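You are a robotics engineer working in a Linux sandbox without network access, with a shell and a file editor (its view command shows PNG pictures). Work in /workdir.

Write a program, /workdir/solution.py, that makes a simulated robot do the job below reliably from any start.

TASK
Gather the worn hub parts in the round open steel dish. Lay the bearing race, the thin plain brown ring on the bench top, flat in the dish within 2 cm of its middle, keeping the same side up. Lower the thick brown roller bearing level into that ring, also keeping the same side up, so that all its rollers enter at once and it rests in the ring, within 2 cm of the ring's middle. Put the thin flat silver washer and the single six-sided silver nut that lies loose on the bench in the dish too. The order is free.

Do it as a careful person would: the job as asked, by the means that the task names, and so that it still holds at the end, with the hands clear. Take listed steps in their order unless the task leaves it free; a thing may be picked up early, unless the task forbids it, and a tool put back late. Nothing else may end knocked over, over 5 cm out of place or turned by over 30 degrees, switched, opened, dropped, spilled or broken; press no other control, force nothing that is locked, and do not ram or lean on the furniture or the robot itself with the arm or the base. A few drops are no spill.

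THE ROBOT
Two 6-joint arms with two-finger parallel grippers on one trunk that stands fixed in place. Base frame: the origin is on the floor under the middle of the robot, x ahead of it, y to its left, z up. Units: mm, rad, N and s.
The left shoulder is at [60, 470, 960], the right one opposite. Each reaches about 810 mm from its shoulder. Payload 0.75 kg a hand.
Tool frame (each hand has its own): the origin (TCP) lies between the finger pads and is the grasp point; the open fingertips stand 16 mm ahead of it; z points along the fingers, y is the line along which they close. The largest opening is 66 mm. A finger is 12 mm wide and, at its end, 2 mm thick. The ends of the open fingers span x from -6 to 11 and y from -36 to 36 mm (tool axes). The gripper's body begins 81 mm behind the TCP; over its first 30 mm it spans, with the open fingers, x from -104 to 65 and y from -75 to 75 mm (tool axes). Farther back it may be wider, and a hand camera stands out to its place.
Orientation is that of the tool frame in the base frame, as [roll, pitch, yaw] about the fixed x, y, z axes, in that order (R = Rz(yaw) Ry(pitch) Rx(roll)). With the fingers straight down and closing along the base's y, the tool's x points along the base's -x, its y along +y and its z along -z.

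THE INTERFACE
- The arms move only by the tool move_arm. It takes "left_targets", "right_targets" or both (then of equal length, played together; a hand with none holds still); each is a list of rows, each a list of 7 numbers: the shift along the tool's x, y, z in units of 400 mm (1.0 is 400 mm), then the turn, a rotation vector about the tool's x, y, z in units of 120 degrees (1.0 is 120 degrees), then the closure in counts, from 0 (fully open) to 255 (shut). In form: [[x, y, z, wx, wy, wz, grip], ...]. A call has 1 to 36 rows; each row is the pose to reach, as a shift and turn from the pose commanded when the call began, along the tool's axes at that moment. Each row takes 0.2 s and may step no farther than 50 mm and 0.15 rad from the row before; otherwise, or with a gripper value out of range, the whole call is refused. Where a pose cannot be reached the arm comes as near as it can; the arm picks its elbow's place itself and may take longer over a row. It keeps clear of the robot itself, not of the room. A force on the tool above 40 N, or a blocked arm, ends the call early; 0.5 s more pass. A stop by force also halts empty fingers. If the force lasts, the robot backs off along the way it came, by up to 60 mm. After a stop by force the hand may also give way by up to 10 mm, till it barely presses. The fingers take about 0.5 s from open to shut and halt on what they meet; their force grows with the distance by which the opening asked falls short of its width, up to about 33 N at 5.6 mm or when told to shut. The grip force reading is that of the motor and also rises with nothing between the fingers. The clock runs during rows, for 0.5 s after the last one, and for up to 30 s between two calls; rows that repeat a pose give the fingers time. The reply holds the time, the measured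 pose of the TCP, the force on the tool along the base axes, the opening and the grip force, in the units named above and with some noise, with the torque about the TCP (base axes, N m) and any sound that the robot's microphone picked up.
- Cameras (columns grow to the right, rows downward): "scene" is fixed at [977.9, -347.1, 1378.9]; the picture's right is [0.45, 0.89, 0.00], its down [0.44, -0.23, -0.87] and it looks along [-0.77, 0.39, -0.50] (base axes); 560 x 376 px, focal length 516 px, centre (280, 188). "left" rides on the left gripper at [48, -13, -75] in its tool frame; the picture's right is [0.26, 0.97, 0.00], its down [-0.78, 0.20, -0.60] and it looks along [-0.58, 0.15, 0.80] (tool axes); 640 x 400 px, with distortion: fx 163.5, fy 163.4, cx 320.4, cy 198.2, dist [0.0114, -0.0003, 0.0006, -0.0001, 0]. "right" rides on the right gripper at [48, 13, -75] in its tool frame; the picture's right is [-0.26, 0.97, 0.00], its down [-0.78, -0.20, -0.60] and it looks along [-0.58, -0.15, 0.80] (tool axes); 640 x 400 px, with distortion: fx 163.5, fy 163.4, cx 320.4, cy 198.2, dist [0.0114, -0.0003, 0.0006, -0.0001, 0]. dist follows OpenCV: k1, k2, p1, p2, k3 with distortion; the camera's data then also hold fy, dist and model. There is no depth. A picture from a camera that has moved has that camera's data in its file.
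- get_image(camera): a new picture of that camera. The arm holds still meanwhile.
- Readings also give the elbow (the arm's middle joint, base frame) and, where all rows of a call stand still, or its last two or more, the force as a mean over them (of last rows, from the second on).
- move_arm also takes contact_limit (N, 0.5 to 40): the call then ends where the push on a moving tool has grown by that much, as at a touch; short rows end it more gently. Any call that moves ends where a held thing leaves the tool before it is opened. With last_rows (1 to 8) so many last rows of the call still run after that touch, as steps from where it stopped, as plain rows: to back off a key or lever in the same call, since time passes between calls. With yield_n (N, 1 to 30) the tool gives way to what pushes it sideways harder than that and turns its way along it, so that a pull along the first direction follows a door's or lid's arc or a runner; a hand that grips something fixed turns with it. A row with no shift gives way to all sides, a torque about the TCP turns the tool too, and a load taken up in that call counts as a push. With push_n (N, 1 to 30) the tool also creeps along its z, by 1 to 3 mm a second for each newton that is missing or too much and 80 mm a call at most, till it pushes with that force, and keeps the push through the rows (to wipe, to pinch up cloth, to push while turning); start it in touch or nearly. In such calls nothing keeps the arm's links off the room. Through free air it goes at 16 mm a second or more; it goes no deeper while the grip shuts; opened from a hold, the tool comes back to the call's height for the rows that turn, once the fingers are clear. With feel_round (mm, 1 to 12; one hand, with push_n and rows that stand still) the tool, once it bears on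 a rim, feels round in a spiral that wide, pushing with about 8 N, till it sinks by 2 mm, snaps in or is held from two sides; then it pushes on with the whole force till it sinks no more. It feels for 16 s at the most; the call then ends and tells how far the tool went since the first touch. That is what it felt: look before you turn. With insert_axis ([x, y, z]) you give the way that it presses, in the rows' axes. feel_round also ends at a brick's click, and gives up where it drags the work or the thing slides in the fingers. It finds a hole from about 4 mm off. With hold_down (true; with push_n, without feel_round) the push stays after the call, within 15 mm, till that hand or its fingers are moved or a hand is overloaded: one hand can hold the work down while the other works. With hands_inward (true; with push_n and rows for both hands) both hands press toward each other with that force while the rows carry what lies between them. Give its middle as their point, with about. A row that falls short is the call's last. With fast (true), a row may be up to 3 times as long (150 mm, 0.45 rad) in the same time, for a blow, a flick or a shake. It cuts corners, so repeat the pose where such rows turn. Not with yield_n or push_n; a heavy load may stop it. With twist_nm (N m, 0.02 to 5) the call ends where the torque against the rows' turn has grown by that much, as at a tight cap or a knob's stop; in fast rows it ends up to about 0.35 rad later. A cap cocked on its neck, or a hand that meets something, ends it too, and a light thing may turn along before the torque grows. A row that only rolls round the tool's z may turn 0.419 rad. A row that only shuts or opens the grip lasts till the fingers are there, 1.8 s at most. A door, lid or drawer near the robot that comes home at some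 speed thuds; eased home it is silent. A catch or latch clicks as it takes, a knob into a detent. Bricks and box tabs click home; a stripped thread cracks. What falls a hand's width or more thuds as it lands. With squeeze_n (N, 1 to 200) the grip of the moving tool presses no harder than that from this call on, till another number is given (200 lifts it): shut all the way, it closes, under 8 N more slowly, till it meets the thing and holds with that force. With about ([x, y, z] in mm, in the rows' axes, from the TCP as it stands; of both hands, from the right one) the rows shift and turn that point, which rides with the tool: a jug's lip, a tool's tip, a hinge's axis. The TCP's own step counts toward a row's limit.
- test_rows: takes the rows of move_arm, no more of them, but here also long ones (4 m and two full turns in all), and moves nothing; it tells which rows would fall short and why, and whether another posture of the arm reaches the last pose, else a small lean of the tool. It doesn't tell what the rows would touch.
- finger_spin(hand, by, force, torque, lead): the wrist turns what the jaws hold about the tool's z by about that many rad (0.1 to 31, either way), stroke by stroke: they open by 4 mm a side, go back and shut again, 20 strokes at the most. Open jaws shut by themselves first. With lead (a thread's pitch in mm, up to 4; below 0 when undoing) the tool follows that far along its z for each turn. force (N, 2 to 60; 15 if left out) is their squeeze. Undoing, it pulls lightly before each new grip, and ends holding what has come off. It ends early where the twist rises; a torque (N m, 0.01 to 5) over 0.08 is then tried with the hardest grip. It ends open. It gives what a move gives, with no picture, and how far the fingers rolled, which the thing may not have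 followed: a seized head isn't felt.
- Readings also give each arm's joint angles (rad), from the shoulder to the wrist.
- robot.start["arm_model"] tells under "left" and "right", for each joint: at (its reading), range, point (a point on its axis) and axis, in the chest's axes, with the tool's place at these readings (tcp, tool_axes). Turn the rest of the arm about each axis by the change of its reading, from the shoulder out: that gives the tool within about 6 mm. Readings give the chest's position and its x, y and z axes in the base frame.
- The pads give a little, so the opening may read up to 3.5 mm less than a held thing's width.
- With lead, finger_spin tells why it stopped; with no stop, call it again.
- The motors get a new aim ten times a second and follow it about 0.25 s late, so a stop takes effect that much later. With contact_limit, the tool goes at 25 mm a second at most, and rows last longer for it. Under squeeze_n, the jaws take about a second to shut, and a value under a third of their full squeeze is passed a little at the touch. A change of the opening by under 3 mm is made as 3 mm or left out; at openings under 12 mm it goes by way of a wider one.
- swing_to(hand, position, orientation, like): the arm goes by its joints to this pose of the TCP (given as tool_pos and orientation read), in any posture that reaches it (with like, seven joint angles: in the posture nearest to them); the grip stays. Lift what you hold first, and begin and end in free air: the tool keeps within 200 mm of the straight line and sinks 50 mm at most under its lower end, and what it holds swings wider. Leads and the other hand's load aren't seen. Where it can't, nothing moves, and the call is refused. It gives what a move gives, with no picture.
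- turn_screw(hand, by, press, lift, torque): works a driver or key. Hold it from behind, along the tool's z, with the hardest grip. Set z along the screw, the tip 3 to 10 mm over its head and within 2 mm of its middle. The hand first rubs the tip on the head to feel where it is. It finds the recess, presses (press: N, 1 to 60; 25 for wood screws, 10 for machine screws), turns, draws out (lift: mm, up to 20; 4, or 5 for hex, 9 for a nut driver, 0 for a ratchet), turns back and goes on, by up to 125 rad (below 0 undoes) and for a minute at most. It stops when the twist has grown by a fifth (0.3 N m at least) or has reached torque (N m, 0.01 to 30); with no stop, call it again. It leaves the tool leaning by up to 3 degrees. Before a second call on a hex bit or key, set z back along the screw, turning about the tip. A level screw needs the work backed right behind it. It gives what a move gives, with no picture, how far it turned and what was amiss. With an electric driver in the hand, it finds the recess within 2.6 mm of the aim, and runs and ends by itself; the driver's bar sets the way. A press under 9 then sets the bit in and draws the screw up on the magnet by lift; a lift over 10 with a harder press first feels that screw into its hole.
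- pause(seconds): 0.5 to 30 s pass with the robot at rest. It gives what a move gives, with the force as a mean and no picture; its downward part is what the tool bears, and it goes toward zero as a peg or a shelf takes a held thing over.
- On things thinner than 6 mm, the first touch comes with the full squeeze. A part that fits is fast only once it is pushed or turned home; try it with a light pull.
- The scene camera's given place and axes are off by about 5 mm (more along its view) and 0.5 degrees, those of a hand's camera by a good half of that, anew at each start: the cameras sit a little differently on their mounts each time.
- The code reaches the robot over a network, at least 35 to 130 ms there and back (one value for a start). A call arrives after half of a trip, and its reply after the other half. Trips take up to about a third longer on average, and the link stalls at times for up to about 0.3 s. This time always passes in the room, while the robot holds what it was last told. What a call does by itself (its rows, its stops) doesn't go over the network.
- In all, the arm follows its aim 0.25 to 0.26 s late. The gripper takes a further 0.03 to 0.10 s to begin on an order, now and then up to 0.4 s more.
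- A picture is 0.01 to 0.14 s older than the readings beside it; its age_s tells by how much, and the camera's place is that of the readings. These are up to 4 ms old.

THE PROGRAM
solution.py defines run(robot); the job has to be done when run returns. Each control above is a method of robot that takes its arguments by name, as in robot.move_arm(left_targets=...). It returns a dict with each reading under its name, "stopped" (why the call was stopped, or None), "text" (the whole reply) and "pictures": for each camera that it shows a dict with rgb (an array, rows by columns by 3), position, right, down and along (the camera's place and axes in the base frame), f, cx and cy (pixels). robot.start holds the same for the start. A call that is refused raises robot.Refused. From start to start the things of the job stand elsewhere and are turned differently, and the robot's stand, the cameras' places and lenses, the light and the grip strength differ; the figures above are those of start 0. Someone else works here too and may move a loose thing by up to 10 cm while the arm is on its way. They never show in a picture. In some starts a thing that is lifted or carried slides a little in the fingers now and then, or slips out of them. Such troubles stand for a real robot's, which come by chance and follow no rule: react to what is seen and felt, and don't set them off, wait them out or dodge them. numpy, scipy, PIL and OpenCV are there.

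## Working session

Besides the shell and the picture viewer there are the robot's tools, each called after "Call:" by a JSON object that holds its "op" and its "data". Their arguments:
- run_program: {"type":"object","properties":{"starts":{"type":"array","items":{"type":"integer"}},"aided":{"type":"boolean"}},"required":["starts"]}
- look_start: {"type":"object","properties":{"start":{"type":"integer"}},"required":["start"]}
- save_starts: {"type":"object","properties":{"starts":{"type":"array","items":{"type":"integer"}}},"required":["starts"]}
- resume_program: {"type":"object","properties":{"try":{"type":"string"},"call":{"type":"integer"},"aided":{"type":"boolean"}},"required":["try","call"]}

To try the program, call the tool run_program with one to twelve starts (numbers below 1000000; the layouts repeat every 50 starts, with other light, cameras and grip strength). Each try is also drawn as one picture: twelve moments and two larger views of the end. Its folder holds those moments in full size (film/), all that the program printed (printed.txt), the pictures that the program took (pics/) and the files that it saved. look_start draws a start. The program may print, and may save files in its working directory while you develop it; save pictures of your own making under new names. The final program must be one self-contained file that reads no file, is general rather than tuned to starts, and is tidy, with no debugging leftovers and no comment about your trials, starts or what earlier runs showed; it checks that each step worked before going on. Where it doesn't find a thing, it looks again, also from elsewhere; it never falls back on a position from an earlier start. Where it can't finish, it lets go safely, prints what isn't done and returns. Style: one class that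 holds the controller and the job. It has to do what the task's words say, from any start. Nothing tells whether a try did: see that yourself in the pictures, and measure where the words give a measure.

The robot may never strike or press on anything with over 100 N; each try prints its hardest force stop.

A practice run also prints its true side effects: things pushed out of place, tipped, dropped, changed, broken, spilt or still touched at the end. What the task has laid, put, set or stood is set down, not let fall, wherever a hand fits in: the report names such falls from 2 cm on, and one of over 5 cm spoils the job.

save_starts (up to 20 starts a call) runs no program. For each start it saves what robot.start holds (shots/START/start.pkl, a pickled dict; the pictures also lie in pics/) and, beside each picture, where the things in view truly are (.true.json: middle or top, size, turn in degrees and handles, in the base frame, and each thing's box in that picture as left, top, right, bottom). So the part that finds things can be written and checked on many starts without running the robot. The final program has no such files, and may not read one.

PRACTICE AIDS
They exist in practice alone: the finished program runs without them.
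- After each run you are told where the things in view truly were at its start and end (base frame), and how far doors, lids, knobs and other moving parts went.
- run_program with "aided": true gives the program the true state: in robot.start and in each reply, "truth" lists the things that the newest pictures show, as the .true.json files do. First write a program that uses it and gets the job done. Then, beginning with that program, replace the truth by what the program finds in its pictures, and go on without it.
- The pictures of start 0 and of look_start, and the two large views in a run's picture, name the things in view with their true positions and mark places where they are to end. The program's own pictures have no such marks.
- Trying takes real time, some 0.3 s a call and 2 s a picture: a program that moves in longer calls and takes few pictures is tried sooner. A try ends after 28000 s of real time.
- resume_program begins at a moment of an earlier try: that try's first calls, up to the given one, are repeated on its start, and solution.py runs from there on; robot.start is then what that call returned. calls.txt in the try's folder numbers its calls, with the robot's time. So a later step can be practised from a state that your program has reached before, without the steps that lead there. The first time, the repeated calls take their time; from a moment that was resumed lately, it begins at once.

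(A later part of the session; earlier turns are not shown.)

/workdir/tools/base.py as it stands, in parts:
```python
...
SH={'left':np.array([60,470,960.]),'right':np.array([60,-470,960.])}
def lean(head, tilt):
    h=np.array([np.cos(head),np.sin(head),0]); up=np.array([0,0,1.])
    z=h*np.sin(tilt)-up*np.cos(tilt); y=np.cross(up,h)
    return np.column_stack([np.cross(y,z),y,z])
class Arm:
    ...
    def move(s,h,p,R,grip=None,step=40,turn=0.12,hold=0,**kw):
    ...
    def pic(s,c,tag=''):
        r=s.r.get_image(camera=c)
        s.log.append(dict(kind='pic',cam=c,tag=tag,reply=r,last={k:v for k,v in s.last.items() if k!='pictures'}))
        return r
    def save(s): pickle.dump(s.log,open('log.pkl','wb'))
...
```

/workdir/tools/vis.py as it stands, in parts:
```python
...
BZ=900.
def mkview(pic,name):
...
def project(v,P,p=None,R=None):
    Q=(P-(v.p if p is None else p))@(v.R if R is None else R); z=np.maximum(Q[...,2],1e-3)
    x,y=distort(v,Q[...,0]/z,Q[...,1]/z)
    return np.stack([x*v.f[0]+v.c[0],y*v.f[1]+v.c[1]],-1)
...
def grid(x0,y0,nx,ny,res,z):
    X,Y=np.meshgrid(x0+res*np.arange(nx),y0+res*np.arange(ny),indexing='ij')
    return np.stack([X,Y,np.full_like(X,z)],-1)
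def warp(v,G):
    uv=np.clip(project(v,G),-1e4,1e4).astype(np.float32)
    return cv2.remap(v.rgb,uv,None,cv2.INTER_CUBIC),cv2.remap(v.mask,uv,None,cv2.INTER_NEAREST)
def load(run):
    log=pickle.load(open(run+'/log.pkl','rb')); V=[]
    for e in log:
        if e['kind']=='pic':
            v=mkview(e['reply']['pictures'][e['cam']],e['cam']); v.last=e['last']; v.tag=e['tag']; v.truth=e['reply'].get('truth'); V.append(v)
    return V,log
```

View /workdir/view/m.png

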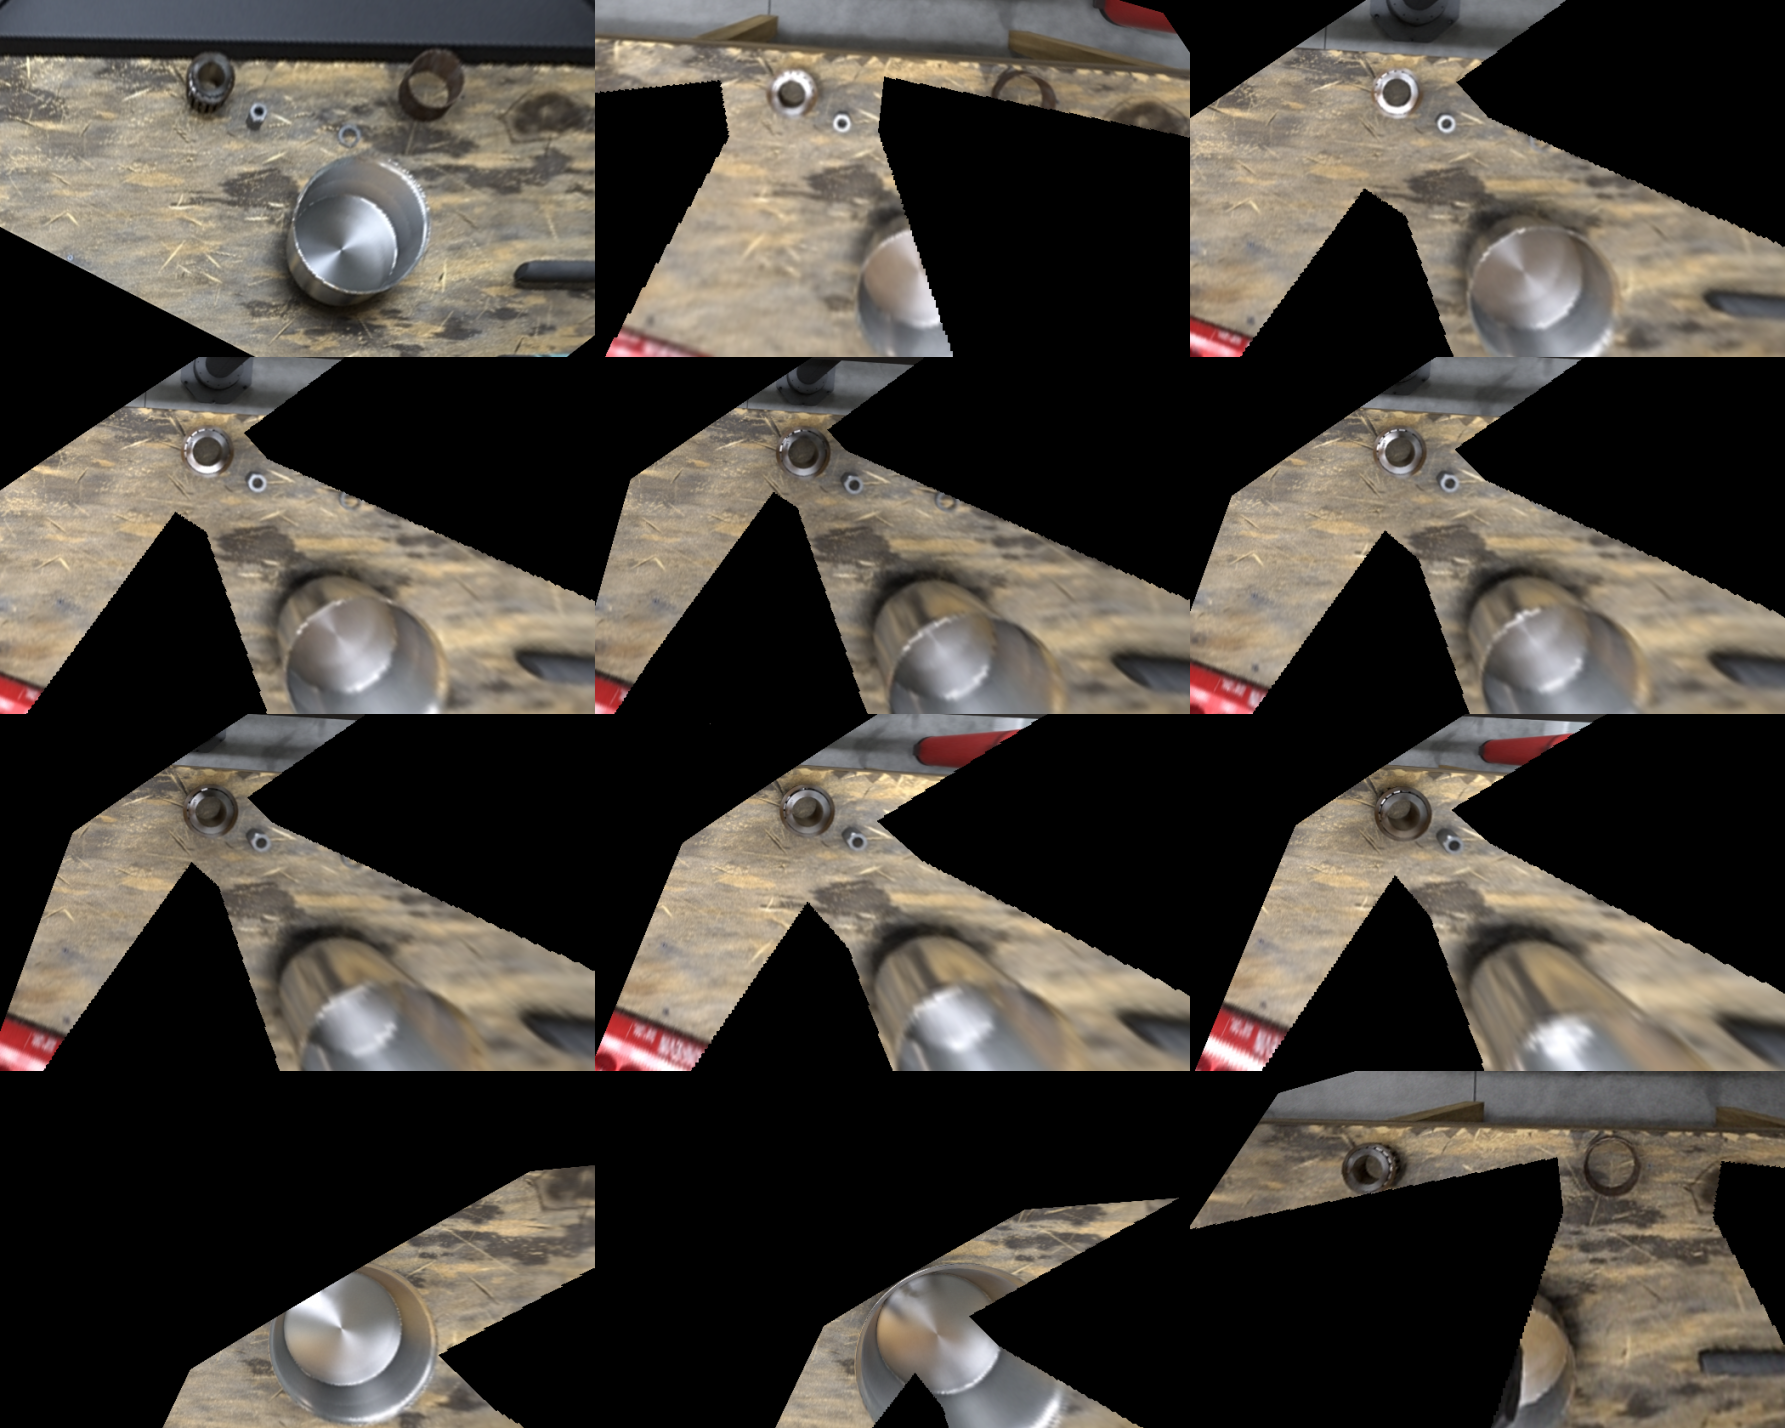

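```bash
cd /workdir; cat >> tools/vis.py <<'E'

X0,Y0,NX,NY=200.,-600.,520,1050
MAP=grid(X0,Y0,NX,NY,1.0,BZ)
def flatten(v):
    """band-passed top view and where it is valid"""
    uv=np.clip(project(v,MAP),-1e4,1e4).astype(np.float32)
    g=np.log(v.rgb.astype(np.float32).mean(2)+12)
    m=cv2.remap(v.mask,uv,None,cv2.INTER_NEAREST)
    a=np.gradient(uv,axis=0); b=np.gradient(uv,axis=1)
    det=np.abs(a[...,0]*b[...,1]-a[...,1]*b[...,0]); fro=np.sqrt((a*a+b*b).sum(2))
    v.fine=det/(fro+1e-6)
    ok=((m>0)&(v.fine>0.2)).astype(np.float32)
    im=cv2.remap(g,uv,None,cv2.INTER_CUBIC)*ok
    bl=lambda s: cv2.GaussianBlur(im,(0,0),s)/(cv2.GaussianBlur(ok,(0,0),s)+1e-4)
    d=(bl(0.9)-bl(4))*ok
    v.flat=d/np.sqrt(cv2.GaussianBlur(d*d,(0,0),4)+0.015**2)
    v.ok=ok.astype(np.uint8); v.flat_pose=(v.p.copy(),v.R.copy())
def match(v,w,half,reach,step,least):
    k=np.ones((2*half+1,)*2,np.uint8)
    a=cv2.erode(v.ok,k,borderValue=0); b=cv2.erode(w.ok,k,borderValue=0) if reach<10 else w.ok
    pts=np.argwhere((a&b)[::step,::step]>0)*step
    pad=np.pad(w.flat,reach+1); out=[]
    for i,j in pts:
        s=cv2.matchTemplate(pad[i-half+1:i+half+2*reach+2,j-half+1:j+half+2*reach+2],v.flat[i-half:i+half+1,j-half:j+half+1],cv2.TM_CCOEFF_NORMED)
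        _,top,_,(c,r)=cv2.minMaxLoc(s)
        if top<least or min(r,c)==0 or max(r,c)==2*reach: continue
        n=s[r-1:r+2,c-1:c+2].astype(float)
        g=np.array([n[2,1]-n[0,1],n[1,2]-n[1,0]])/2; xy=(n[2,2]+n[0,0]-n[0,2]-n[2,0])/4
        H=-np.array([[n[2,1]+n[0,1]-2*top,xy],[xy,n[1,2]+n[1,0]-2*top]])
        if np.linalg.det(H)<1e-5: continue
        d=np.linalg.solve(H,g)
        if np.abs(d).max()>1: continue
        out.append([i,j,i+r-reach+d[0],j+c-reach+d[1],top])
    return np.array(out).reshape(-1,5)
def to_rays(v,ij):
    P=np.column_stack([X0+ij[:,0],Y0+ij[:,1],np.full(len(ij),BZ)]); Q=(P-v.flat_pose[0])@v.flat_pose[1]
    return Q/np.linalg.norm(Q,axis=1,keepdims=True)
def link(v,w,coarse):
    m=match(v,w,18,36,18,0.3) if coarse else match(v,w,11,4,12,0.45)
    if len(m)<8: return None
    H,inl=cv2.findHomography(m[:,:2],m[:,2:4],cv2.RANSAC,3.0 if coarse else 1.2,maxIters=3000)
    if H is None or inl.sum()<8: return None
    m=m[inl[:,0]>0]
    return NS(a=v,b=w,ra=to_rays(v,m[:,:2]),rb=to_rays(w,m[:,2:4]),n=len(m))
def skew(a):
    z=np.zeros(len(a)); return np.stack([z,-a[:,2],a[:,1],a[:,2],z,-a[:,0],-a[:,1],a[:,0],z],1).reshape(-1,3,3)
def transfer(a,b,ra,rb):
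    d=ra@a.R.T; t=(BZ-a.p[2])/d[:,2]; X=a.p+d*t[:,None]
    A=np.eye(3)-d[:,:,None]/d[:,2,None,None]*np.array([0,0,1.])
    u=X-b.p; L=np.linalg.norm(u,axis=1); u/=L[:,None]; e=rb@b.R.T
    B=(np.eye(3)-u[:,:,None]*u[:,None,:])/L[:,None,None]
    Ja=B@np.concatenate([A,-t[:,None,None]*A@skew(d)],2); Jb=np.concatenate([-B,skew(e)],2)
    return u-e,Ja,Jb,L
def adjust(free,links,iters=8,sig=0.35):
    idx={id(v):6*k for k,v in enumerate(free)}; N=6*len(free)
    for it in range(iters):
        H=np.zeros((N,N)); g=np.zeros(N)
        for v in free:
            k=idx[id(v)]; sp,sr=(5,0.009) if v.name=='scene' else (10,0.07)
            w=np.repeat([1/sp**2,1/sr**2],3); r=np.r_[v.p-v.p0,Rot.from_matrix(v.R@v.R0.T).as_rotvec()]
            H[k:k+6,k:k+6]+=np.diag(w); g[k:k+6]+=w*r
        for l in links:
            if id(l.a) not in idx and id(l.b) not in idx: continue
            a,b,ra,rb=l.a,l.b,l.ra,l.rb
            if (a.p0[2]-BZ)/a.f[0]>(b.p0[2]-BZ)/b.f[0]: a,b,ra,rb=b,a,rb,ra
            r,Ja,Jb,L=transfer(a,b,ra,rb); s=np.maximum(sig/b.f[0],0.25/L); e2=(r*r).sum(1)/s**2
            l.rms=np.sqrt(np.median(e2))
            w=1/s**2/(1+e2/max(4,2*np.median(e2)))
            parts=[(idx[id(x)],J) for x,J in ((a,Ja),(b,Jb)) if id(x) in idx]
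            for k,J in parts:
                Jw=(J*w[:,None,None]).reshape(-1,6); g[k:k+6]+=Jw.T@r.ravel()
                for m,K in parts: H[k:k+6,m:m+6]+=Jw.T@K.reshape(-1,6)
        d=-np.linalg.solve(H,g)
        for v in free:
            k=idx[id(v)]; v.p=v.p+d[k:k+3]; v.R=Rot.from_rotvec(d[k+3:k+6]).as_matrix()@v.R
def slam(V,verbose=True):
    links=[]; flatten(V[0]); done=[V[0]]
    for v in V[1:]:
        t=time.time()
        for coarse in (True,False,False):
            flatten(v)
            near=sorted(done,key=lambda w:-(np.minimum(v.fine,w.fine)**2*(v.ok&w.ok)).sum())[:2 if coarse else 4]
            if V[0] not in near: near.append(V[0])
            new=[l for l in (link(v,w,coarse) for w in near) if l]
            adjust([v],new)
        links+=new; done.append(v); adjust(done,links,4)
        for w in done:
            if np.linalg.norm(w.p-w.flat_pose[0])>0.7: flatten(w)
        if verbose: print(v.name,[(l.n,round(float(l.rms),1)) for l in new],round(time.time()-t,1))
    return links
NS.__eq__ if False else None
E
sed -i 's/if V\[0\] not in near/if not any(w is V[0] for w in near)/; /NS.__eq__/d' tools/vis.py
cat > tools/t1.py <<'E'
import sys; sys.path.insert(0,'/workdir/tools')
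from vis import *
V,log=load('runs/003_start0')
st=pickle.load(open('shots/0/start.pkl','rb'))
V=[mkview(st['pictures']['scene'],'scene')]+[v for v in V if v.name!='scene']
slam(V)
for v in V:
    s=''
    if v.name!='scene':
        t0=np.array(v.last[v.name+'_tool_pos']); t=v.p+v.R@v.R0.T@(t0-v.p0); s=(t0,t-t0, np.degrees(v.R0.T@Rot.from_matrix(v.R@v.R0.T).as_rotvec()))
    print(v.name,v.p-v.p0,np.degrees(Rot.from_matrix(v.R@v.R0.T).as_rotvec()),*s)
G=grid(230,-400,420,700,1.0,BZ)
ims=[]
for v in V:
    im,m=warp(v,G); im[m==0]=0; ims.append(im[:,:,::-1])
cv2.imwrite('view/m.png',cv2.resize(np.vstack([np.hstack(ims[i:i+3]) for i in range(0,12,3)]),None,fx=0.85,fy=0.85,interpolation=cv2.INTER_AREA))
E
python3 tools/t1.py
```

```text
right [(369, 0.4)] 1.1
right [(422, 0.2), (197, 0.3)] 1.3
right [(546, 0.1), (346, 0.2), (145, 0.3)] 1.6
right [(422, 0.1), (392, 0.1), (267, 0.2), (107, 0.2)] 1.5
right [(362, 0.2), (367, 0.1), (405, 0.2), (275, 0.2)] 1.8
right [(328, 0.1), (267, 0.1), (292, 0.1), (320, 0.1), (212, 0.2)] 1.4
right [(284, 0.2), (306, 0.2), (195, 0.2), (224, 0.2), (265, 0.2)] 1.6
right [(262, 0.2), (210, 0.2), (259, 0.2), (146, 0.2), (195, 0.2)] 1.7
right [(265, 0.3), (39, 0.2), (34, 0.2), (31, 0.4)] 1.3
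right [(84, 0.1), (40, 0.2), (19, 0.3), (16, 0.3)] 1.3
left [(139, 0.3), (116, 0.2), (106, 0.2), (359, 0.3)] 2.2
scene [-2.14 -3.57  3.88] [ 0.51 -0.25 -0.02]
right [-0.7   2.   -3.26] [ 0.   -0.56  3.26] [ 263.4 -121.  1128. ] [ 0.74  4.72 -2.79] [-0.58  2.05 -2.53]
right [ 1.07  2.26 -2.81] [-0.54 -0.68  3.36] [ 338.  -157.6 1084.9] [ 0.27  3.95 -2.6 ] [-0.25  1.36 -3.18]
right [ 0.79  1.78 -2.71] [-0.54 -0.69  3.52] [ 338.7 -158.1 1019. ] [-0.05  3.54 -2.49] [-0.27  1.42 -3.33]
right [ 0.7   1.05 -2.6 ] [-0.55 -0.74  3.63] [ 339.2 -157.5  976.9] [-0.17  2.94 -2.35] [-0.29  1.51 -3.42]
right [ 0.61  1.16 -2.36] [-1.1  -1.39  3.53] [ 338.5 -157.4 1014. ] [-0.41  3.14 -1.9 ] [-0.3   1.64 -3.58]
right [ 0.86  0.87 -1.75] [-1.17 -1.41  3.58] [ 337.4 -158.   977.6] [-0.31  2.94 -1.33] [-0.24  1.74 -3.62]
right [ 0.62  0.79 -1.76] [-1.66 -2.05  3.33] [ 337.9 -157.4  995.7] [-0.83  3.08 -1.07] [-0.28  2.   -3.74]
right [ 0.21  0.49 -1.28] [-1.67 -2.11  3.36] [ 337.8 -156.6  968.7] [-1.41  2.9  -0.57] [-0.28  2.12 -3.74]
right [ 0.96  1.21 -1.58] [-1.8  -2.01  2.88] [ 516.2  -10.6 1032.3] [-0.01  3.1  -0.87] [-0.34  1.62 -3.58]
right [ 0.96  0.87 -1.28] [-1.8  -1.91  3.11] [518.8 -11.5 960.4] [-0.11  2.9  -0.66] [-0.28  1.71 -3.68]
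left [ 2.47  1.79 -3.46] [1.37 0.82 1.1 ] [ 274.7   91.1 1128.6] [ 1.12  4.47 -3.77] [0.46 1.88 0.03]
```

```bash
cd /workdir; cat > tools/kin.py <<'E'
import numpy as np
from scipy.spatial.transform import Rotation as Rot
J6=[0,1,3,4,5,6]
class Kin:
    def __init__(s,start,hand):
        m=start['arm_model'][hand]; s.at=np.array(m['at'])[J6]; s.pt=np.array(m['point'])[J6]+start['chest position']
        s.ax=np.array(m['axis'])[J6]; s.ax/=np.linalg.norm(s.ax,axis=1,keepdims=True)
        s.tcp=np.array(m['tcp'])+start['chest position']; s.R=Rot.from_matrix(np.array(m['tool_axes']).T).as_matrix(); s.range=np.array(m['range'])[J6]
    def fk(s,q):
        R=np.eye(3);t=np.zeros(3);A=[];P=[]
        for a,p,d in zip(s.ax,s.pt,q-s.at):
            A.append(R@a);P.append(R@p+t); Q=Rot.from_rotvec(a*d).as_matrix(); t=t+R@(p-Q@p); R=R@Q
        x=R@s.tcp+t; A=np.array(A)
        return x,R@s.R,np.vstack([np.cross(A,x-np.array(P)).T,A.T])
    def ik(s,p,R,q):
        q=np.array(q,float)
        for _ in range(50):
            x,Q,J=s.fk(q); e=np.r_[p-x,Rot.from_matrix(R@Q.T).as_rotvec()]
            W=np.array([1,1,1,200,200,200.])[:,None]; J=J*W; e=e*W[:,0]
            d=np.linalg.solve(J.T@J+np.eye(6)*4,J.T@e); q=np.clip(q+d*min(1,0.3/(np.abs(d).max()+1e-9)),*s.range.T)
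            if np.abs(d).max()<1e-6: break
        return q
E
cat > tools/t2.py <<'E'
import sys; sys.path.insert(0,'/workdir/tools')
from vis import *; from kin import *
log=pickle.load(open(sys.argv[1]+'/log.pkl','rb'))
st=pickle.load(open('shots/%s/start.pkl'%sys.argv[2],'rb'))
np.set_printoptions(precision=1,suppress=True,linewidth=200,floatmode='fixed',sign=' ')
K={h:Kin(st,h) for h in ('left','right')}; prev={}
for e in log:
    if e['kind']!='move': continue
    h=e['hand'];k=K[h];r=e['reply'];q=np.array(r[h+'_joint angles'])[J6]
    x,R,J=k.fk(q); qc=k.ik(*e['cmd'],q); pc,pq=prev.get(h,(q,q))
    F=np.r_[np.array(r[h+'_wrist_force'])/1000,r[h+'_wrist_torque']]
    f=lambda a:' '.join('%6.1f'%v for v in a)
    print(f(x-r[h+'_tool_pos']),'| dqc',f((qc-pc)*1000),'| dq',f((q-pq)*1000),'| lag',f((q-qc)*1000),'| tau',f(10*J.T@F)); prev[h]=(qc,q)
E
python3 tools/t2.py runs/003_start0 0
```

```text
   0.2    0.1   -0.2 | dqc    1.1   -1.4    1.2   -1.4   -2.7    0.9 | dq    0.0    0.0    0.0    0.0    0.0    0.0 | lag   -1.1    1.4   -1.2    1.4    2.7   -0.9 | tau    1.4    9.3   21.7   -0.2    9.9   -0.1
   0.3   -0.4    0.2 | dqc -200.1    5.8  155.6   -0.7 -170.9 -1043.7 | dq -201.0    2.0  143.0    1.0 -165.0 -1040.0 | lag   -2.0   -2.3  -13.7    3.1    8.6    2.7 | tau    2.9  -22.4  -31.2    0.4   -9.2    0.2
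   0.4    0.3    0.2 | dqc   -0.0   -5.9  208.7   -0.0 -202.8    0.0 | dq   -1.0    0.0  220.0    0.0 -212.0   -4.0 | lag   -3.0    3.6   -2.5    3.1   -0.6   -1.3 | tau    1.9  -13.7  -34.3   -0.3  -15.4   -0.3
   0.1    0.0   -0.3 | dqc   -0.0   25.8  132.4   -0.0 -158.2    0.0 | dq    0.0   14.0  124.0    0.0 -150.0    0.0 | lag   -3.0   -8.2  -10.9    3.1    7.6   -1.3 | tau   -2.2  -24.9  -25.9   -2.1   -3.2   -0.1
  -0.1   -0.1   -0.4 | dqc    0.0 -194.9  113.0   -0.0 -179.9    0.0 | dq    0.0 -169.0  120.0    4.0 -181.0   -1.0 | lag   -3.0   17.7   -3.8    7.1    6.5   -2.3 | tau   -5.1   -6.2  -53.4   -2.0  -31.4   -0.1
   0.4    0.3   -0.3 | dqc   -0.0   37.5  124.3   -0.0 -161.8    0.0 | dq    1.0    7.0  121.0    0.0 -159.0    0.0 | lag   -2.0  -12.8   -7.2    7.1    9.2   -2.3 | tau   -3.7  -24.9  -31.2   -1.2   -7.4    0.1
  -0.0   -0.2   -0.3 | dqc    0.0 -161.5  158.2   -0.0 -258.5    0.0 | dq    0.0 -135.0  160.0    2.0 -258.0   -2.0 | lag   -2.0   13.7   -5.3    9.2    9.7   -4.3 | tau    2.6   -3.5  -49.9    1.6  -26.1    0.6
   0.6   -0.5    0.4 | dqc   -0.0   49.6   86.8   -0.0 -136.4    0.0 | dq    0.0   21.0   81.0    1.0 -133.0   -2.0 | lag   -2.0  -14.9  -11.1   10.2   13.2   -6.3 | tau    2.2  -26.0  -32.5    0.9   -8.6    0.1
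  -0.0    0.2    0.0 | dqc   -2.3    2.1   -2.4    2.1    0.4   -3.7 | dq   -1.0    2.0    3.0    4.0   -5.0   -5.0 | lag   -0.7  -15.0   -5.7   12.1    7.8   -7.6 | tau    6.2  -27.6  -32.9    1.1   -8.3   -0.4
   0.2    0.2    0.1 | dqc   -2.3    2.1   -2.4    2.1    0.4   -3.7 | dq   -2.0    5.0    0.0    0.0    0.0   -2.0 | lag   -0.4  -12.0   -3.3   10.1    7.4   -5.9 | tau    6.8   -8.5    8.0    1.6    8.5   -0.1
  -0.1    0.6    0.3 | dqc   -2.3    2.1   -2.4    2.0    0.4   -3.7 | dq    0.0    0.0    0.0    2.0    0.0    0.0 | lag    2.0  -14.1   -0.9   10.0    7.1   -2.2 | tau    8.6  -14.2   -1.8    1.8    5.1   -0.4
   0.2    0.1    0.1 | dqc   -2.3    2.1   -2.4    2.0    0.4   -3.7 | dq   -5.0    2.0    0.0    3.0    0.0   -7.0 | lag   -0.7  -14.2    1.6   11.0    6.7   -5.5 | tau    4.4  -13.0    2.4    0.3    7.7   -0.7
   0.6   -0.2    0.2 | dqc   -4.6    4.1   -4.9    4.0    0.8   -7.3 | dq   -4.0    2.0    0.0    2.0    0.0   -7.0 | lag   -0.1  -16.3    6.5    9.0    5.9   -5.2 | tau    6.4    2.0   26.6    1.0   15.8   -0.3
   0.0   -0.1    0.0 | dqc   -4.6    4.2   -4.9    4.0    0.8   -7.2 | dq   -2.0    7.0    0.0    2.0    0.0   -3.0 | lag    2.4  -13.5   11.4    7.0    5.0   -1.0 | tau    8.9   11.3   45.4    1.6   25.5   -0.4
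   0.2    0.2    0.2 | dqc    2.3   -2.1    2.5   -2.0   -0.4    3.6 | dq    0.0    1.0   -2.0    0.0    0.0    0.0 | lag    0.2  -10.4    7.0    9.0    5.4   -4.6 | tau    9.0    9.3   45.3    1.2   25.8   -0.6
   0.0    0.0   -0.0 | dqc    2.3   -2.1    2.5   -2.0   -0.4    3.6 | dq    0.0    0.0    0.0    0.0    0.0    0.0 | lag   -2.1   -8.3    4.5   11.0    5.9   -8.2 | tau   -2.8    7.9   44.6   -0.4   24.7    0.5
   0.2    0.1    0.0 | dqc    2.3   -2.1    2.5   -2.0   -0.4    3.6 | dq    0.0    0.0   -1.0    0.0    0.0    1.0 | lag   -4.4   -6.2    1.0   13.0    6.3  -10.9 | tau   -1.1    1.4   18.8   -0.2   11.7   -0.0
   0.2    0.3    0.1 | dqc    2.3   -2.1    2.4   -2.0   -0.4    3.7 | dq    2.0    0.0    0.0   -2.0   -2.0    4.0 | lag   -4.7   -4.2   -1.4   13.0    4.7  -10.5 | tau   -5.9   -8.0   -6.4   -1.2    1.3    0.2
  -0.0    0.1   -0.0 | dqc    4.6   -4.1    4.9   -4.1   -0.8    7.4 | dq    5.0    0.0    1.0   -4.0    0.0    7.0 | lag   -4.4   -0.0   -5.3   13.1    5.4  -10.9 | tau   -6.1  -10.8  -19.2   -1.0   -5.2    0.4
  -0.1    0.4    0.3 | dqc    4.7   -4.1    4.8   -4.1   -0.7    7.4 | dq    4.0    0.0    4.0   -3.0   -2.0    5.0 | lag   -5.0    4.1   -6.1   14.2    4.2  -13.3 | tau   -6.0  -10.2  -38.4   -1.0  -16.2    0.2
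   0.4    0.2    0.5 | dqc    0.0   -1.5   -2.0    0.0    3.4   -0.0 | dq    0.0    0.0    0.0   -2.0    0.0    2.0 | lag   -5.0    5.5   -4.1   12.2    0.7  -11.3 | tau   -2.8    2.4  -18.4   -0.5  -11.6    0.1
  -0.0   -0.4   -0.4 | dqc    0.0   -1.5   -2.0    0.0    3.4   -0.0 | dq    0.0    0.0    2.0    0.0    2.0    0.0 | lag   -5.0    7.0   -0.2   12.2   -0.7  -11.3 | tau   -0.5    6.4   -8.2    0.1   -9.0    0.0
   0.2   -0.4   -0.6 | dqc    0.0   -1.4   -2.0    0.0    3.4   -0.0 | dq    0.0    0.0    0.0    0.0    2.0    0.0 | lag   -5.0    8.4    1.8   12.2   -2.1  -11.3 | tau   -2.6   11.0   -2.4   -0.7   -6.9    0.1
  -0.0   -0.6   -0.3 | dqc    0.0   -1.4   -2.0    0.0    3.4   -0.0 | dq    0.0   -1.0    0.0    0.0    7.0    2.0 | lag   -5.0    8.8    3.8   12.2    1.4   -9.3 | tau   -5.3   18.6   14.7   -1.1    0.6    0.0
   0.1    0.1    0.3 | dqc    0.0   -2.8   -4.0    0.0    6.9   -0.0 | dq    0.0    0.0   -2.0    0.0    7.0    0.0 | lag   -5.0   11.7    5.9   12.2    1.6   -9.3 | tau   -3.9   29.4   22.7   -0.9    2.2    0.2
  -0.2    0.0   -0.3 | dqc    0.0   -2.8   -4.1    0.0    6.9   -0.0 | dq    2.0    0.0    0.0    0.0    7.0    0.0 | lag   -3.0   14.4    9.9   12.2    1.7   -9.3 | tau   -2.4   38.2   37.5   -0.2    8.4    0.3
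  -0.2    0.1   -0.0 | dqc   -0.0    1.4    2.0   -0.0   -3.4    0.0 | dq    0.0    0.0   -2.0    0.0    0.0    0.0 | lag   -3.0   13.1    5.9   12.2    5.1   -9.3 | tau   -3.3   30.2   30.0   -1.1    8.8   -0.2
  -0.1    0.0   -0.2 | dqc   -0.0    1.4    2.0   -0.0   -3.4    0.0 | dq    0.0    0.0    0.0    0.0   -2.0    0.0 | lag   -3.0   11.7    3.9   12.2    6.6   -9.3 | tau    3.3   24.9   26.2    0.4   11.1   -0.3
  -0.0    0.3   -0.4 | dqc   -0.0    1.4    2.0   -0.0   -3.4    0.0 | dq    0.0    0.0    0.0    0.0   -5.0    0.0 | lag   -3.0   10.3    1.8   12.2    5.0   -9.3 | tau   -1.8    7.5  -14.3   -0.4   -7.7    0.1
  -0.0    0.3   -0.6 | dqc   -0.0    1.4    2.0   -0.0   -3.4    0.0 | dq    0.0    0.0    0.0    0.0   -2.0    0.0 | lag   -3.0    8.8   -0.2   12.2    6.4   -9.3 | tau    3.0    6.3   -9.0    0.8   -4.0   -0.1
  -0.2    0.3   -0.6 | dqc   -0.0    2.9    4.0   -0.0   -6.9    0.0 | dq    0.0    0.0    0.0    0.0   -5.0    0.0 | lag   -3.0    6.0   -4.2   12.2    8.3   -9.3 | tau    3.8   -8.4  -38.8    1.1  -17.1    0.1
  -0.1   -0.1    0.5 | dqc   -0.0    2.9    4.0   -0.0   -6.9    0.0 | dq    0.0   -2.0    4.0    0.0   -9.0    0.0 | lag   -3.0    1.1   -4.1   12.2    6.2   -9.3 | tau   -6.1   -9.1  -37.3   -0.9  -16.0    0.5
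   0.2    0.3    0.5 | dqc    0.0  -81.3 -189.6    0.0  270.9   -0.0 | dq    3.0  -65.0 -172.0   -5.0  255.0    8.0 | lag   -0.0   17.4   13.5    7.2   -9.7   -1.3 | tau   -3.0   31.8   28.8   -0.8    5.1    0.2
   0.1    0.3    0.4 | dqc  -60.9  941.6 -1391.5    0.0  449.9   -0.1 | dq  -56.0  927.0 -1420.0    0.0  473.0   -1.0 | lag    4.8    2.8  -15.0    7.1   13.3   -2.3 | tau    7.4   47.0   69.2    2.8   63.7   -0.2
   0.1    0.4   -0.2 | dqc   -0.0  -64.5  289.4   -0.0 -224.8    0.0 | dq   -3.0  -28.0  286.0   -2.0 -222.0    0.0 | lag    1.8   39.3  -18.4    5.1   16.2   -2.3 | tau    1.5  -32.3  -80.6    1.1  -67.2   -0.2
```

```bash
cd /workdir; cat > exp2.py <<'E'
def run(robot):
    a=Arm(robot); K=Kin(robot.start,'right'); h='right'
    def q(): return np.array(a.last[h+'_joint angles'])[J6]
    def swing(p,R):
        a.last=robot.swing_to(hand=h,position=[float(v) for v in p],orientation=[float(v) for v in Rot.from_matrix(R).as_euler('xyz')]); a.cmd[h]=(np.array(p,float),R)
        a.log.append(dict(kind='move',hand=h,cmd=a.cmd[h],reply={k:v for k,v in a.last.items() if k!='pictures'}))
    def sweep():
        qc=K.ik(*a.cmd[h],q())
        for d in [1]*6+[-1]*12+[1]*12:
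            qc=qc+d*0.005; x,R,_=K.fk(qc); a.move(h,x,R)
    for r,t,z in [(400,10,1040),(560,25,1010),(700,42,1010)]:
        hd=0.75; p=SH[h]+[r*np.cos(hd),r*np.sin(hd),0]; p[2]=z
        try:
            swing(p,lean(hd,np.radians(t)))
        except robot.Refused as e:
            print('refused',e); a.move(h,p,lean(hd,np.radians(t)))
        print(a.last['text'][:60],a.last['stopped'])
        a.move(h,*a.cmd[h],hold=5)
        if r==400:
            for g in [0,50,100,150,200,230,255,0]:
                a.move(h,*a.cmd[h],grip=g,hold=3); a.pic(h,g)
        sweep()
    a.save()
E
cat tools/base.py tools/kin.py exp2.py > solution.py
```

```text
(no output)
```

Call:
{"op": "run_program", "data": {"starts": [4,3], "aided": true}}

```text
start 4: the program ran to its end; ended at 96 s after 112 calls; force stops 0; side effects: dish is still touched; picture: runs/004_start4/film.png
truly, at the start (base frame, mm): worn bearing race middle [500.0, 160.0, 907.0], turned -90.0 degrees; dish top [583.0, 12.0, 914.0], turned 116.0 degrees; used outer wheel bearing middle [532.0, -249.0, 908.0], turned -83.0 degrees; flat washer middle [386.0, 111.0, 901.0], turned -29.0 degrees; parts dish middle [583.0, 12.0, 921.0], turned 116.0 degrees; large hex nut middle [420.0, -50.0, 905.0], turned -90.0 degrees
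truly, at the end (base frame, mm): worn bearing race middle [500.0, 160.0, 907.0], turned -90.0 degrees; dish top [583.0, 12.0, 914.0], turned 116.0 degrees; used outer wheel bearing middle [532.0, -249.0, 908.0], turned -83.0 degrees; flat washer middle [386.0, 111.0, 901.0], turned -29.0 degrees; parts dish middle [583.0, 12.0, 921.0], turned 116.0 degrees; large hex nut middle [420.0, -50.0, 905.0], turned -90.0 degrees; battery pack middle [730.0, 249.0, 921.0], turned 97.0 degrees; deep socket middle [769.0, -230.0, 935.0], turned 45.0 degrees; deep socket middle [764.0, -250.0, 935.0], turned 15.0 degrees; hand ratchet middle [600.0, 368.0, 910.0], turned -90.0 degrees; deep socket middle [758.0, -271.0, 935.0], turned 95.0 degrees; cordless ratchet trigger middle [730.0, 340.0, 946.0], slid to -0.0 (shut 0.0, open 4.0); deep socket middle [752.0, -292.0, 935.0], turned 25.0 degrees; deep socket middle [744.0, -314.0, 935.0], turned 65.0 degrees; cordless ratchet middle [730.0, 389.0, 921.0], turned 100.0 degrees; short socket middle [691.0, -346.0, 918.0], turned -103.0 degrees
truly, parts that move: cordless ratchet trigger slides from 0 (shut) to 4 (open) mm: -0 at the start, -0 to -0 on the way, -0 at the end; universal joint head turns from -28 (shut) to 28 (open) degrees: 13 at the start, 13 to 13 on the way, 13 at the end
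  1.64 -28.01] [-1.82  2.21  0.23] F [-8.8, -7.9, -4.4] w 65.5 0.0 None []
right t 80.7 cmd [ 572.18    7.15 1010.  ] err [ -2.18   2.55 -31.6 ] [-2.05  2.09  0.03] F [16.4, 16.2, 3.3] w 65.5 0.1 None []
right t 81.5 cmd [ 575.81    4.57 1016.32] err [ -1.41   2.13 -40.32] [-2.27  2.58  0.23] F [27.5, 25.6, 2.7] w 65.5 0.1 None []
right t 82.3 cmd [ 579.37    1.92 1022.67] err [ -2.17   3.18 -34.57] [-2.26  2.59  0.05] F [-6.0, -5.8, -7.0] w 65.5 0.1 None []
right t 83.1 cmd [ 582.86   -0.8  1029.04] err [ -0.36   2.9  -41.04] [-2.28  2.7   0.25] F [28.9, 25.8, 4.7] w 65.5 0.1 None []
right t 83.9 cmd [ 586.28   -3.58 1035.44] err [ -0.28   2.98 -38.94] [-2.56  2.64  0.08] F [-5.4, -4.7, -8.5] w 65.5 0.1 None []
right t 85.0 cmd [ 589.64   -6.42 1041.87] err [  1.66   1.92 -41.07] [-2.5   2.73  0.04] F [2.3, 1.4, -4.4] w 65.5 0.1 None []
right t 85.8 cmd [ 592.92   -9.33 1048.32] err [  0.88   3.63 -42.32] [-2.26  2.84  0.19] F [-0.3, 0.4, -7.2] w 65.5 0.0 None []
right t 86.6 cmd [ 589.64   -6.42 1041.87] err [  3.36   0.22 -39.37] [-2.37  2.3   0.01] F [27.4, 23.3, 5.6] w 65.5 0.0 None []
right t 87.3 cmd [ 586.28   -3.58 1035.44] err [  2.32   0.78 -32.44] [-2.15  1.92 -0.12] F [22.7, 20.4, 5.0] w 65.5 0.1 None []
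right t 88.2 cmd [ 582.86   -0.8  1029.04] err [  2.24  -0.9  -22.34] [-1.65  1.4  -0.29] F [-16.4, -15.4, -7.3] w 65.5 0.1 None []
right t 88.9 cmd [ 579.37    1.92 1022.67] err [  2.83  -0.52 -16.97] [-0.9  1.1 -0.1] F [9.6, 8.7, 4.7] w 65.5 0.0 None []
right t 89.8 cmd [ 575.81    4.57 1016.32] err [  2.39  -1.17 -21.72] [-1.23  1.36 -0.24] F [15.8, 14.1, 6.4] w 65.5 0.0 None []
right t 90.9 cmd [ 572.18    7.15 1010.  ] err [  1.02  -0.55 -17.4 ] [-1.13  0.99 -0.1 ] F [7.7, 8.3, 3.9] w 65.5 0.1 None []
right t 91.7 cmd [ 568.49    9.66 1003.71] err [  2.11  -1.46 -12.61] [-1.01  0.63 -0.3 ] F [10.1, 9.3, 7.3] w 65.5 0.1 None []
right t 92.5 cmd [564.73  12.11 997.44] err [ 1.47 -2.71 -8.74] [-0.81  0.64 -0.18] F [-17.2, -17.2, -2.9] w 65.5 0.0 None []
right t 93.3 cmd [560.92  14.49 991.21] err [ 1.48 -2.89 -9.01] [-0.88  0.72 -0.22] F [-15.2, -14.6, -2.5] w 65.5 0.1 None []
right t 94.0 cmd [557.04  16.8  985.01] err [ 1.46 -1.7  -7.61] [-0.73  0.44 -0.04] F [5.3, 4.7, 6.4] w 65.5 0.1 None []
right t 94.8 cmd [553.1   19.05 978.84] err [ 1.5  -2.25 -9.74] [-0.61  0.83 -0.13] F [-18.9, -19.7, -4.0] w 65.5 0.1 None []
right t 95.7 cmd [549.1   21.22 972.7 ] err [  1.2   -1.82 -11.  ] [-0.68  0.64 -0.17] F [9.1, 8.2, 6.9] w 65.5 0.1 None []

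start 3: the program ran to its end; ended at 103 s after 112 calls; force stops 0; side effects: none; picture: runs/004_start3/film.png
truly, at the start (base frame, mm): worn bearing race middle [414.0, 53.0, 907.0], turned 3.0 degrees; dish top [478.0, -98.0, 914.0], turned 17.0 degrees; used outer wheel bearing middle [378.0, -250.0, 908.0], turned 122.0 degrees; flat washer middle [279.0, -129.0, 901.0], turned 150.0 degrees; parts dish middle [478.0, -98.0, 921.0], turned 17.0 degrees; large hex nut middle [320.0, -150.0, 905.0], turned -90.0 degrees; hand ratchet middle [500.0, 268.0, 910.0], turned -90.0 degrees; battery pack middle [630.0, 149.0, 921.0], turned 97.0 degrees; grease brush middle [348.0, 413.0, 904.0], turned -89.0 degrees; hand ratchet drive square middle [500.0, 360.0, 921.0], turned to -0.0 degrees (shut 0.0, open 360.0); cordless ratchet trigger middle [630.0, 240.0, 946.0], slid to -0.0 (shut 0.0, open 4.0)
truly, at the end (base frame, mm): worn bearing race middle [414.0, 53.0, 907.0], turned 3.0 degrees; dish top [432.0, -144.0, 914.0], turned 20.0 degrees; used outer wheel bearing middle [378.0, -250.0, 908.0], turned 122.0 degrees; flat washer middle [279.0, -129.0, 901.0], turned 150.0 degrees; parts dish middle [432.0, -144.0, 921.0], turned 20.0 degrees; large hex nut middle [320.0, -150.0, 905.0], turned -90.0 degrees; battery pack middle [630.0, 149.0, 921.0], turned 97.0 degrees; cordless ratchet trigger middle [630.0, 240.0, 946.0], slid to -0.0 (shut 0.0, open 4.0); hand ratchet middle [500.0, 268.0, 910.0], turned -90.0 degrees; cordless ratchet middle [630.0, 289.0, 921.0], turned 100.0 degrees; hand ratchet reverse lever middle [496.0, 331.0, 919.0], turned to -30.0 degrees (shut -30.0, open 30.0); hand ratchet drive square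 middle [500.0, 360.0, 921.0], turned to -0.0 degrees (shut 0.0, open 360.0); deep socket middle [669.0, -330.0, 935.0], turned 45.0 degrees; deep socket middle [664.0, -350.0, 935.0], turned 15.0 degrees; deep socket middle [658.0, -371.0, 935.0], turned 95.0 degrees; grease brush middle [348.0, 413.0, 904.0], turned -89.0 degrees
truly, parts that move: hand ratchet drive square turns from 0 (shut) to 360 (open) degrees: -0 at the start, -0 to -0 on the way, -0 at the end; cordless ratchet trigger slides from 0 (shut) to 4 (open) mm: -0 at the start, -0 to -0 on the way, -0 at the end; hand ratchet reverse lever turns from -30 (shut) to 30 (open) degrees: -30 at the start, -30 to -30 on the way, -30 at the end
.34 -24.01] [-1.54  1.78  0.1 ] F [9.2, 9.5, 2.9] w 65.9 0.0 None []
right t 86.3 cmd [ 572.18    7.15 1010.  ] err [ -1.48   1.25 -26.5 ] [-1.87  2.1   0.21] F [-9.2, -8.5, -6.0] w 65.9 0.0 None []
right t 87.3 cmd [ 575.81    4.56 1016.32] err [ -1.31   2.44 -37.12] [-2.15  2.46  0.12] F [24.0, 22.2, 3.6] w 65.9 0.0 None []
right t 88.1 cmd [ 579.37    1.92 1022.67] err [ -0.47   1.98 -38.17] [-2.09  2.66  0.15] F [20.3, 19.0, 1.8] w 65.9 0.1 None []
right t 88.9 cmd [ 582.86   -0.8  1029.04] err [ -1.36   2.8  -37.64] [-2.4   2.59  0.04] F [15.4, 14.5, 0.2] w 65.9 0.1 None []
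right t 89.9 cmd [ 586.28   -3.58 1035.44] err [ -0.38   2.68 -37.94] [-2.25  2.7   0.03] F [3.9, 5.4, -4.2] w 65.9 0.1 None []
right t 90.7 cmd [ 589.63   -6.42 1041.87] err [  0.07   2.22 -40.47] [-2.29  2.94  0.09] F [12.6, 13.0, -1.7] w 65.9 0.1 None []
right t 91.5 cmd [ 592.91   -9.33 1048.31] err [ -0.01   2.23 -41.01] [-2.32  3.02  0.1 ] F [21.3, 18.6, 2.7] w 65.9 0.1 None []
right t 92.4 cmd [ 589.63   -6.42 1041.87] err [  2.37   0.12 -34.67] [-2.13  2.13 -0.12] F [22.2, 19.8, 4.5] w 65.9 0.0 None []
right t 93.2 cmd [ 586.28   -3.58 1035.44] err [  2.72  -0.72 -33.04] [-2.06  1.84 -0.18] F [23.1, 19.4, 4.0] w 65.9 0.1 None []
right t 94.1 cmd [ 582.86   -0.8  1029.04] err [  2.34  -1.8  -25.94] [-1.59  1.69  0.  ] F [9.8, 9.3, 2.3] w 65.9 0.1 None []
right t 95.1 cmd [ 579.37    1.92 1022.67] err [  2.03  -2.02 -29.17] [-1.81  1.74 -0.12] F [20.6, 17.4, 4.9] w 65.9 0.1 None []
right t 96.0 cmd [ 575.81    4.56 1016.32] err [  1.79  -2.46 -26.52] [-1.44  1.71 -0.11] F [7.1, 4.9, 0.6] w 65.9 0.0 None []
right t 97.0 cmd [ 572.18    7.15 1010.  ] err [  1.02  -2.35 -26.  ] [-1.6   1.49 -0.1 ] F [1.4, 0.0, -2.2] w 65.9 0.0 None []
right t 98.1 cmd [ 568.49    9.66 1003.71] err [  0.81  -2.46 -20.81] [-1.37  1.08 -0.2 ] F [-14.0, -12.5, -4.2] w 65.9 0.1 None []
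right t 98.9 cmd [564.74  12.11 997.45] err [  1.16  -2.71 -13.05] [-0.98  0.56 -0.1 ] F [4.5, 2.9, 3.0] w 65.9 0.0 None []
right t 100.0 cmd [560.92  14.49 991.21] err [  1.08  -3.09 -10.11] [-0.9   0.54 -0.15] F [4.9, 4.6, 4.3] w 65.9 0.1 None []
right t 100.9 cmd [557.04  16.81 985.01] err [ -0.24  -1.61 -11.41] [-0.92  0.58 -0.3 ] F [6.2, 4.6, 5.8] w 65.9 0.1 None []
right t 101.8 cmd [553.1   19.05 978.84] err [ 0.2  -1.95 -9.84] [-0.95  0.45  0.01] F [1.6, 1.7, 5.4] w 65.9 0.0 None []
right t 102.7 cmd [549.1   21.23 972.7 ] err [  0.6   -2.03 -11.8 ] [-1.06  0.85 -0.16] F [-19.8, -21.1, -4.2] w 65.9 0.0 None []
```

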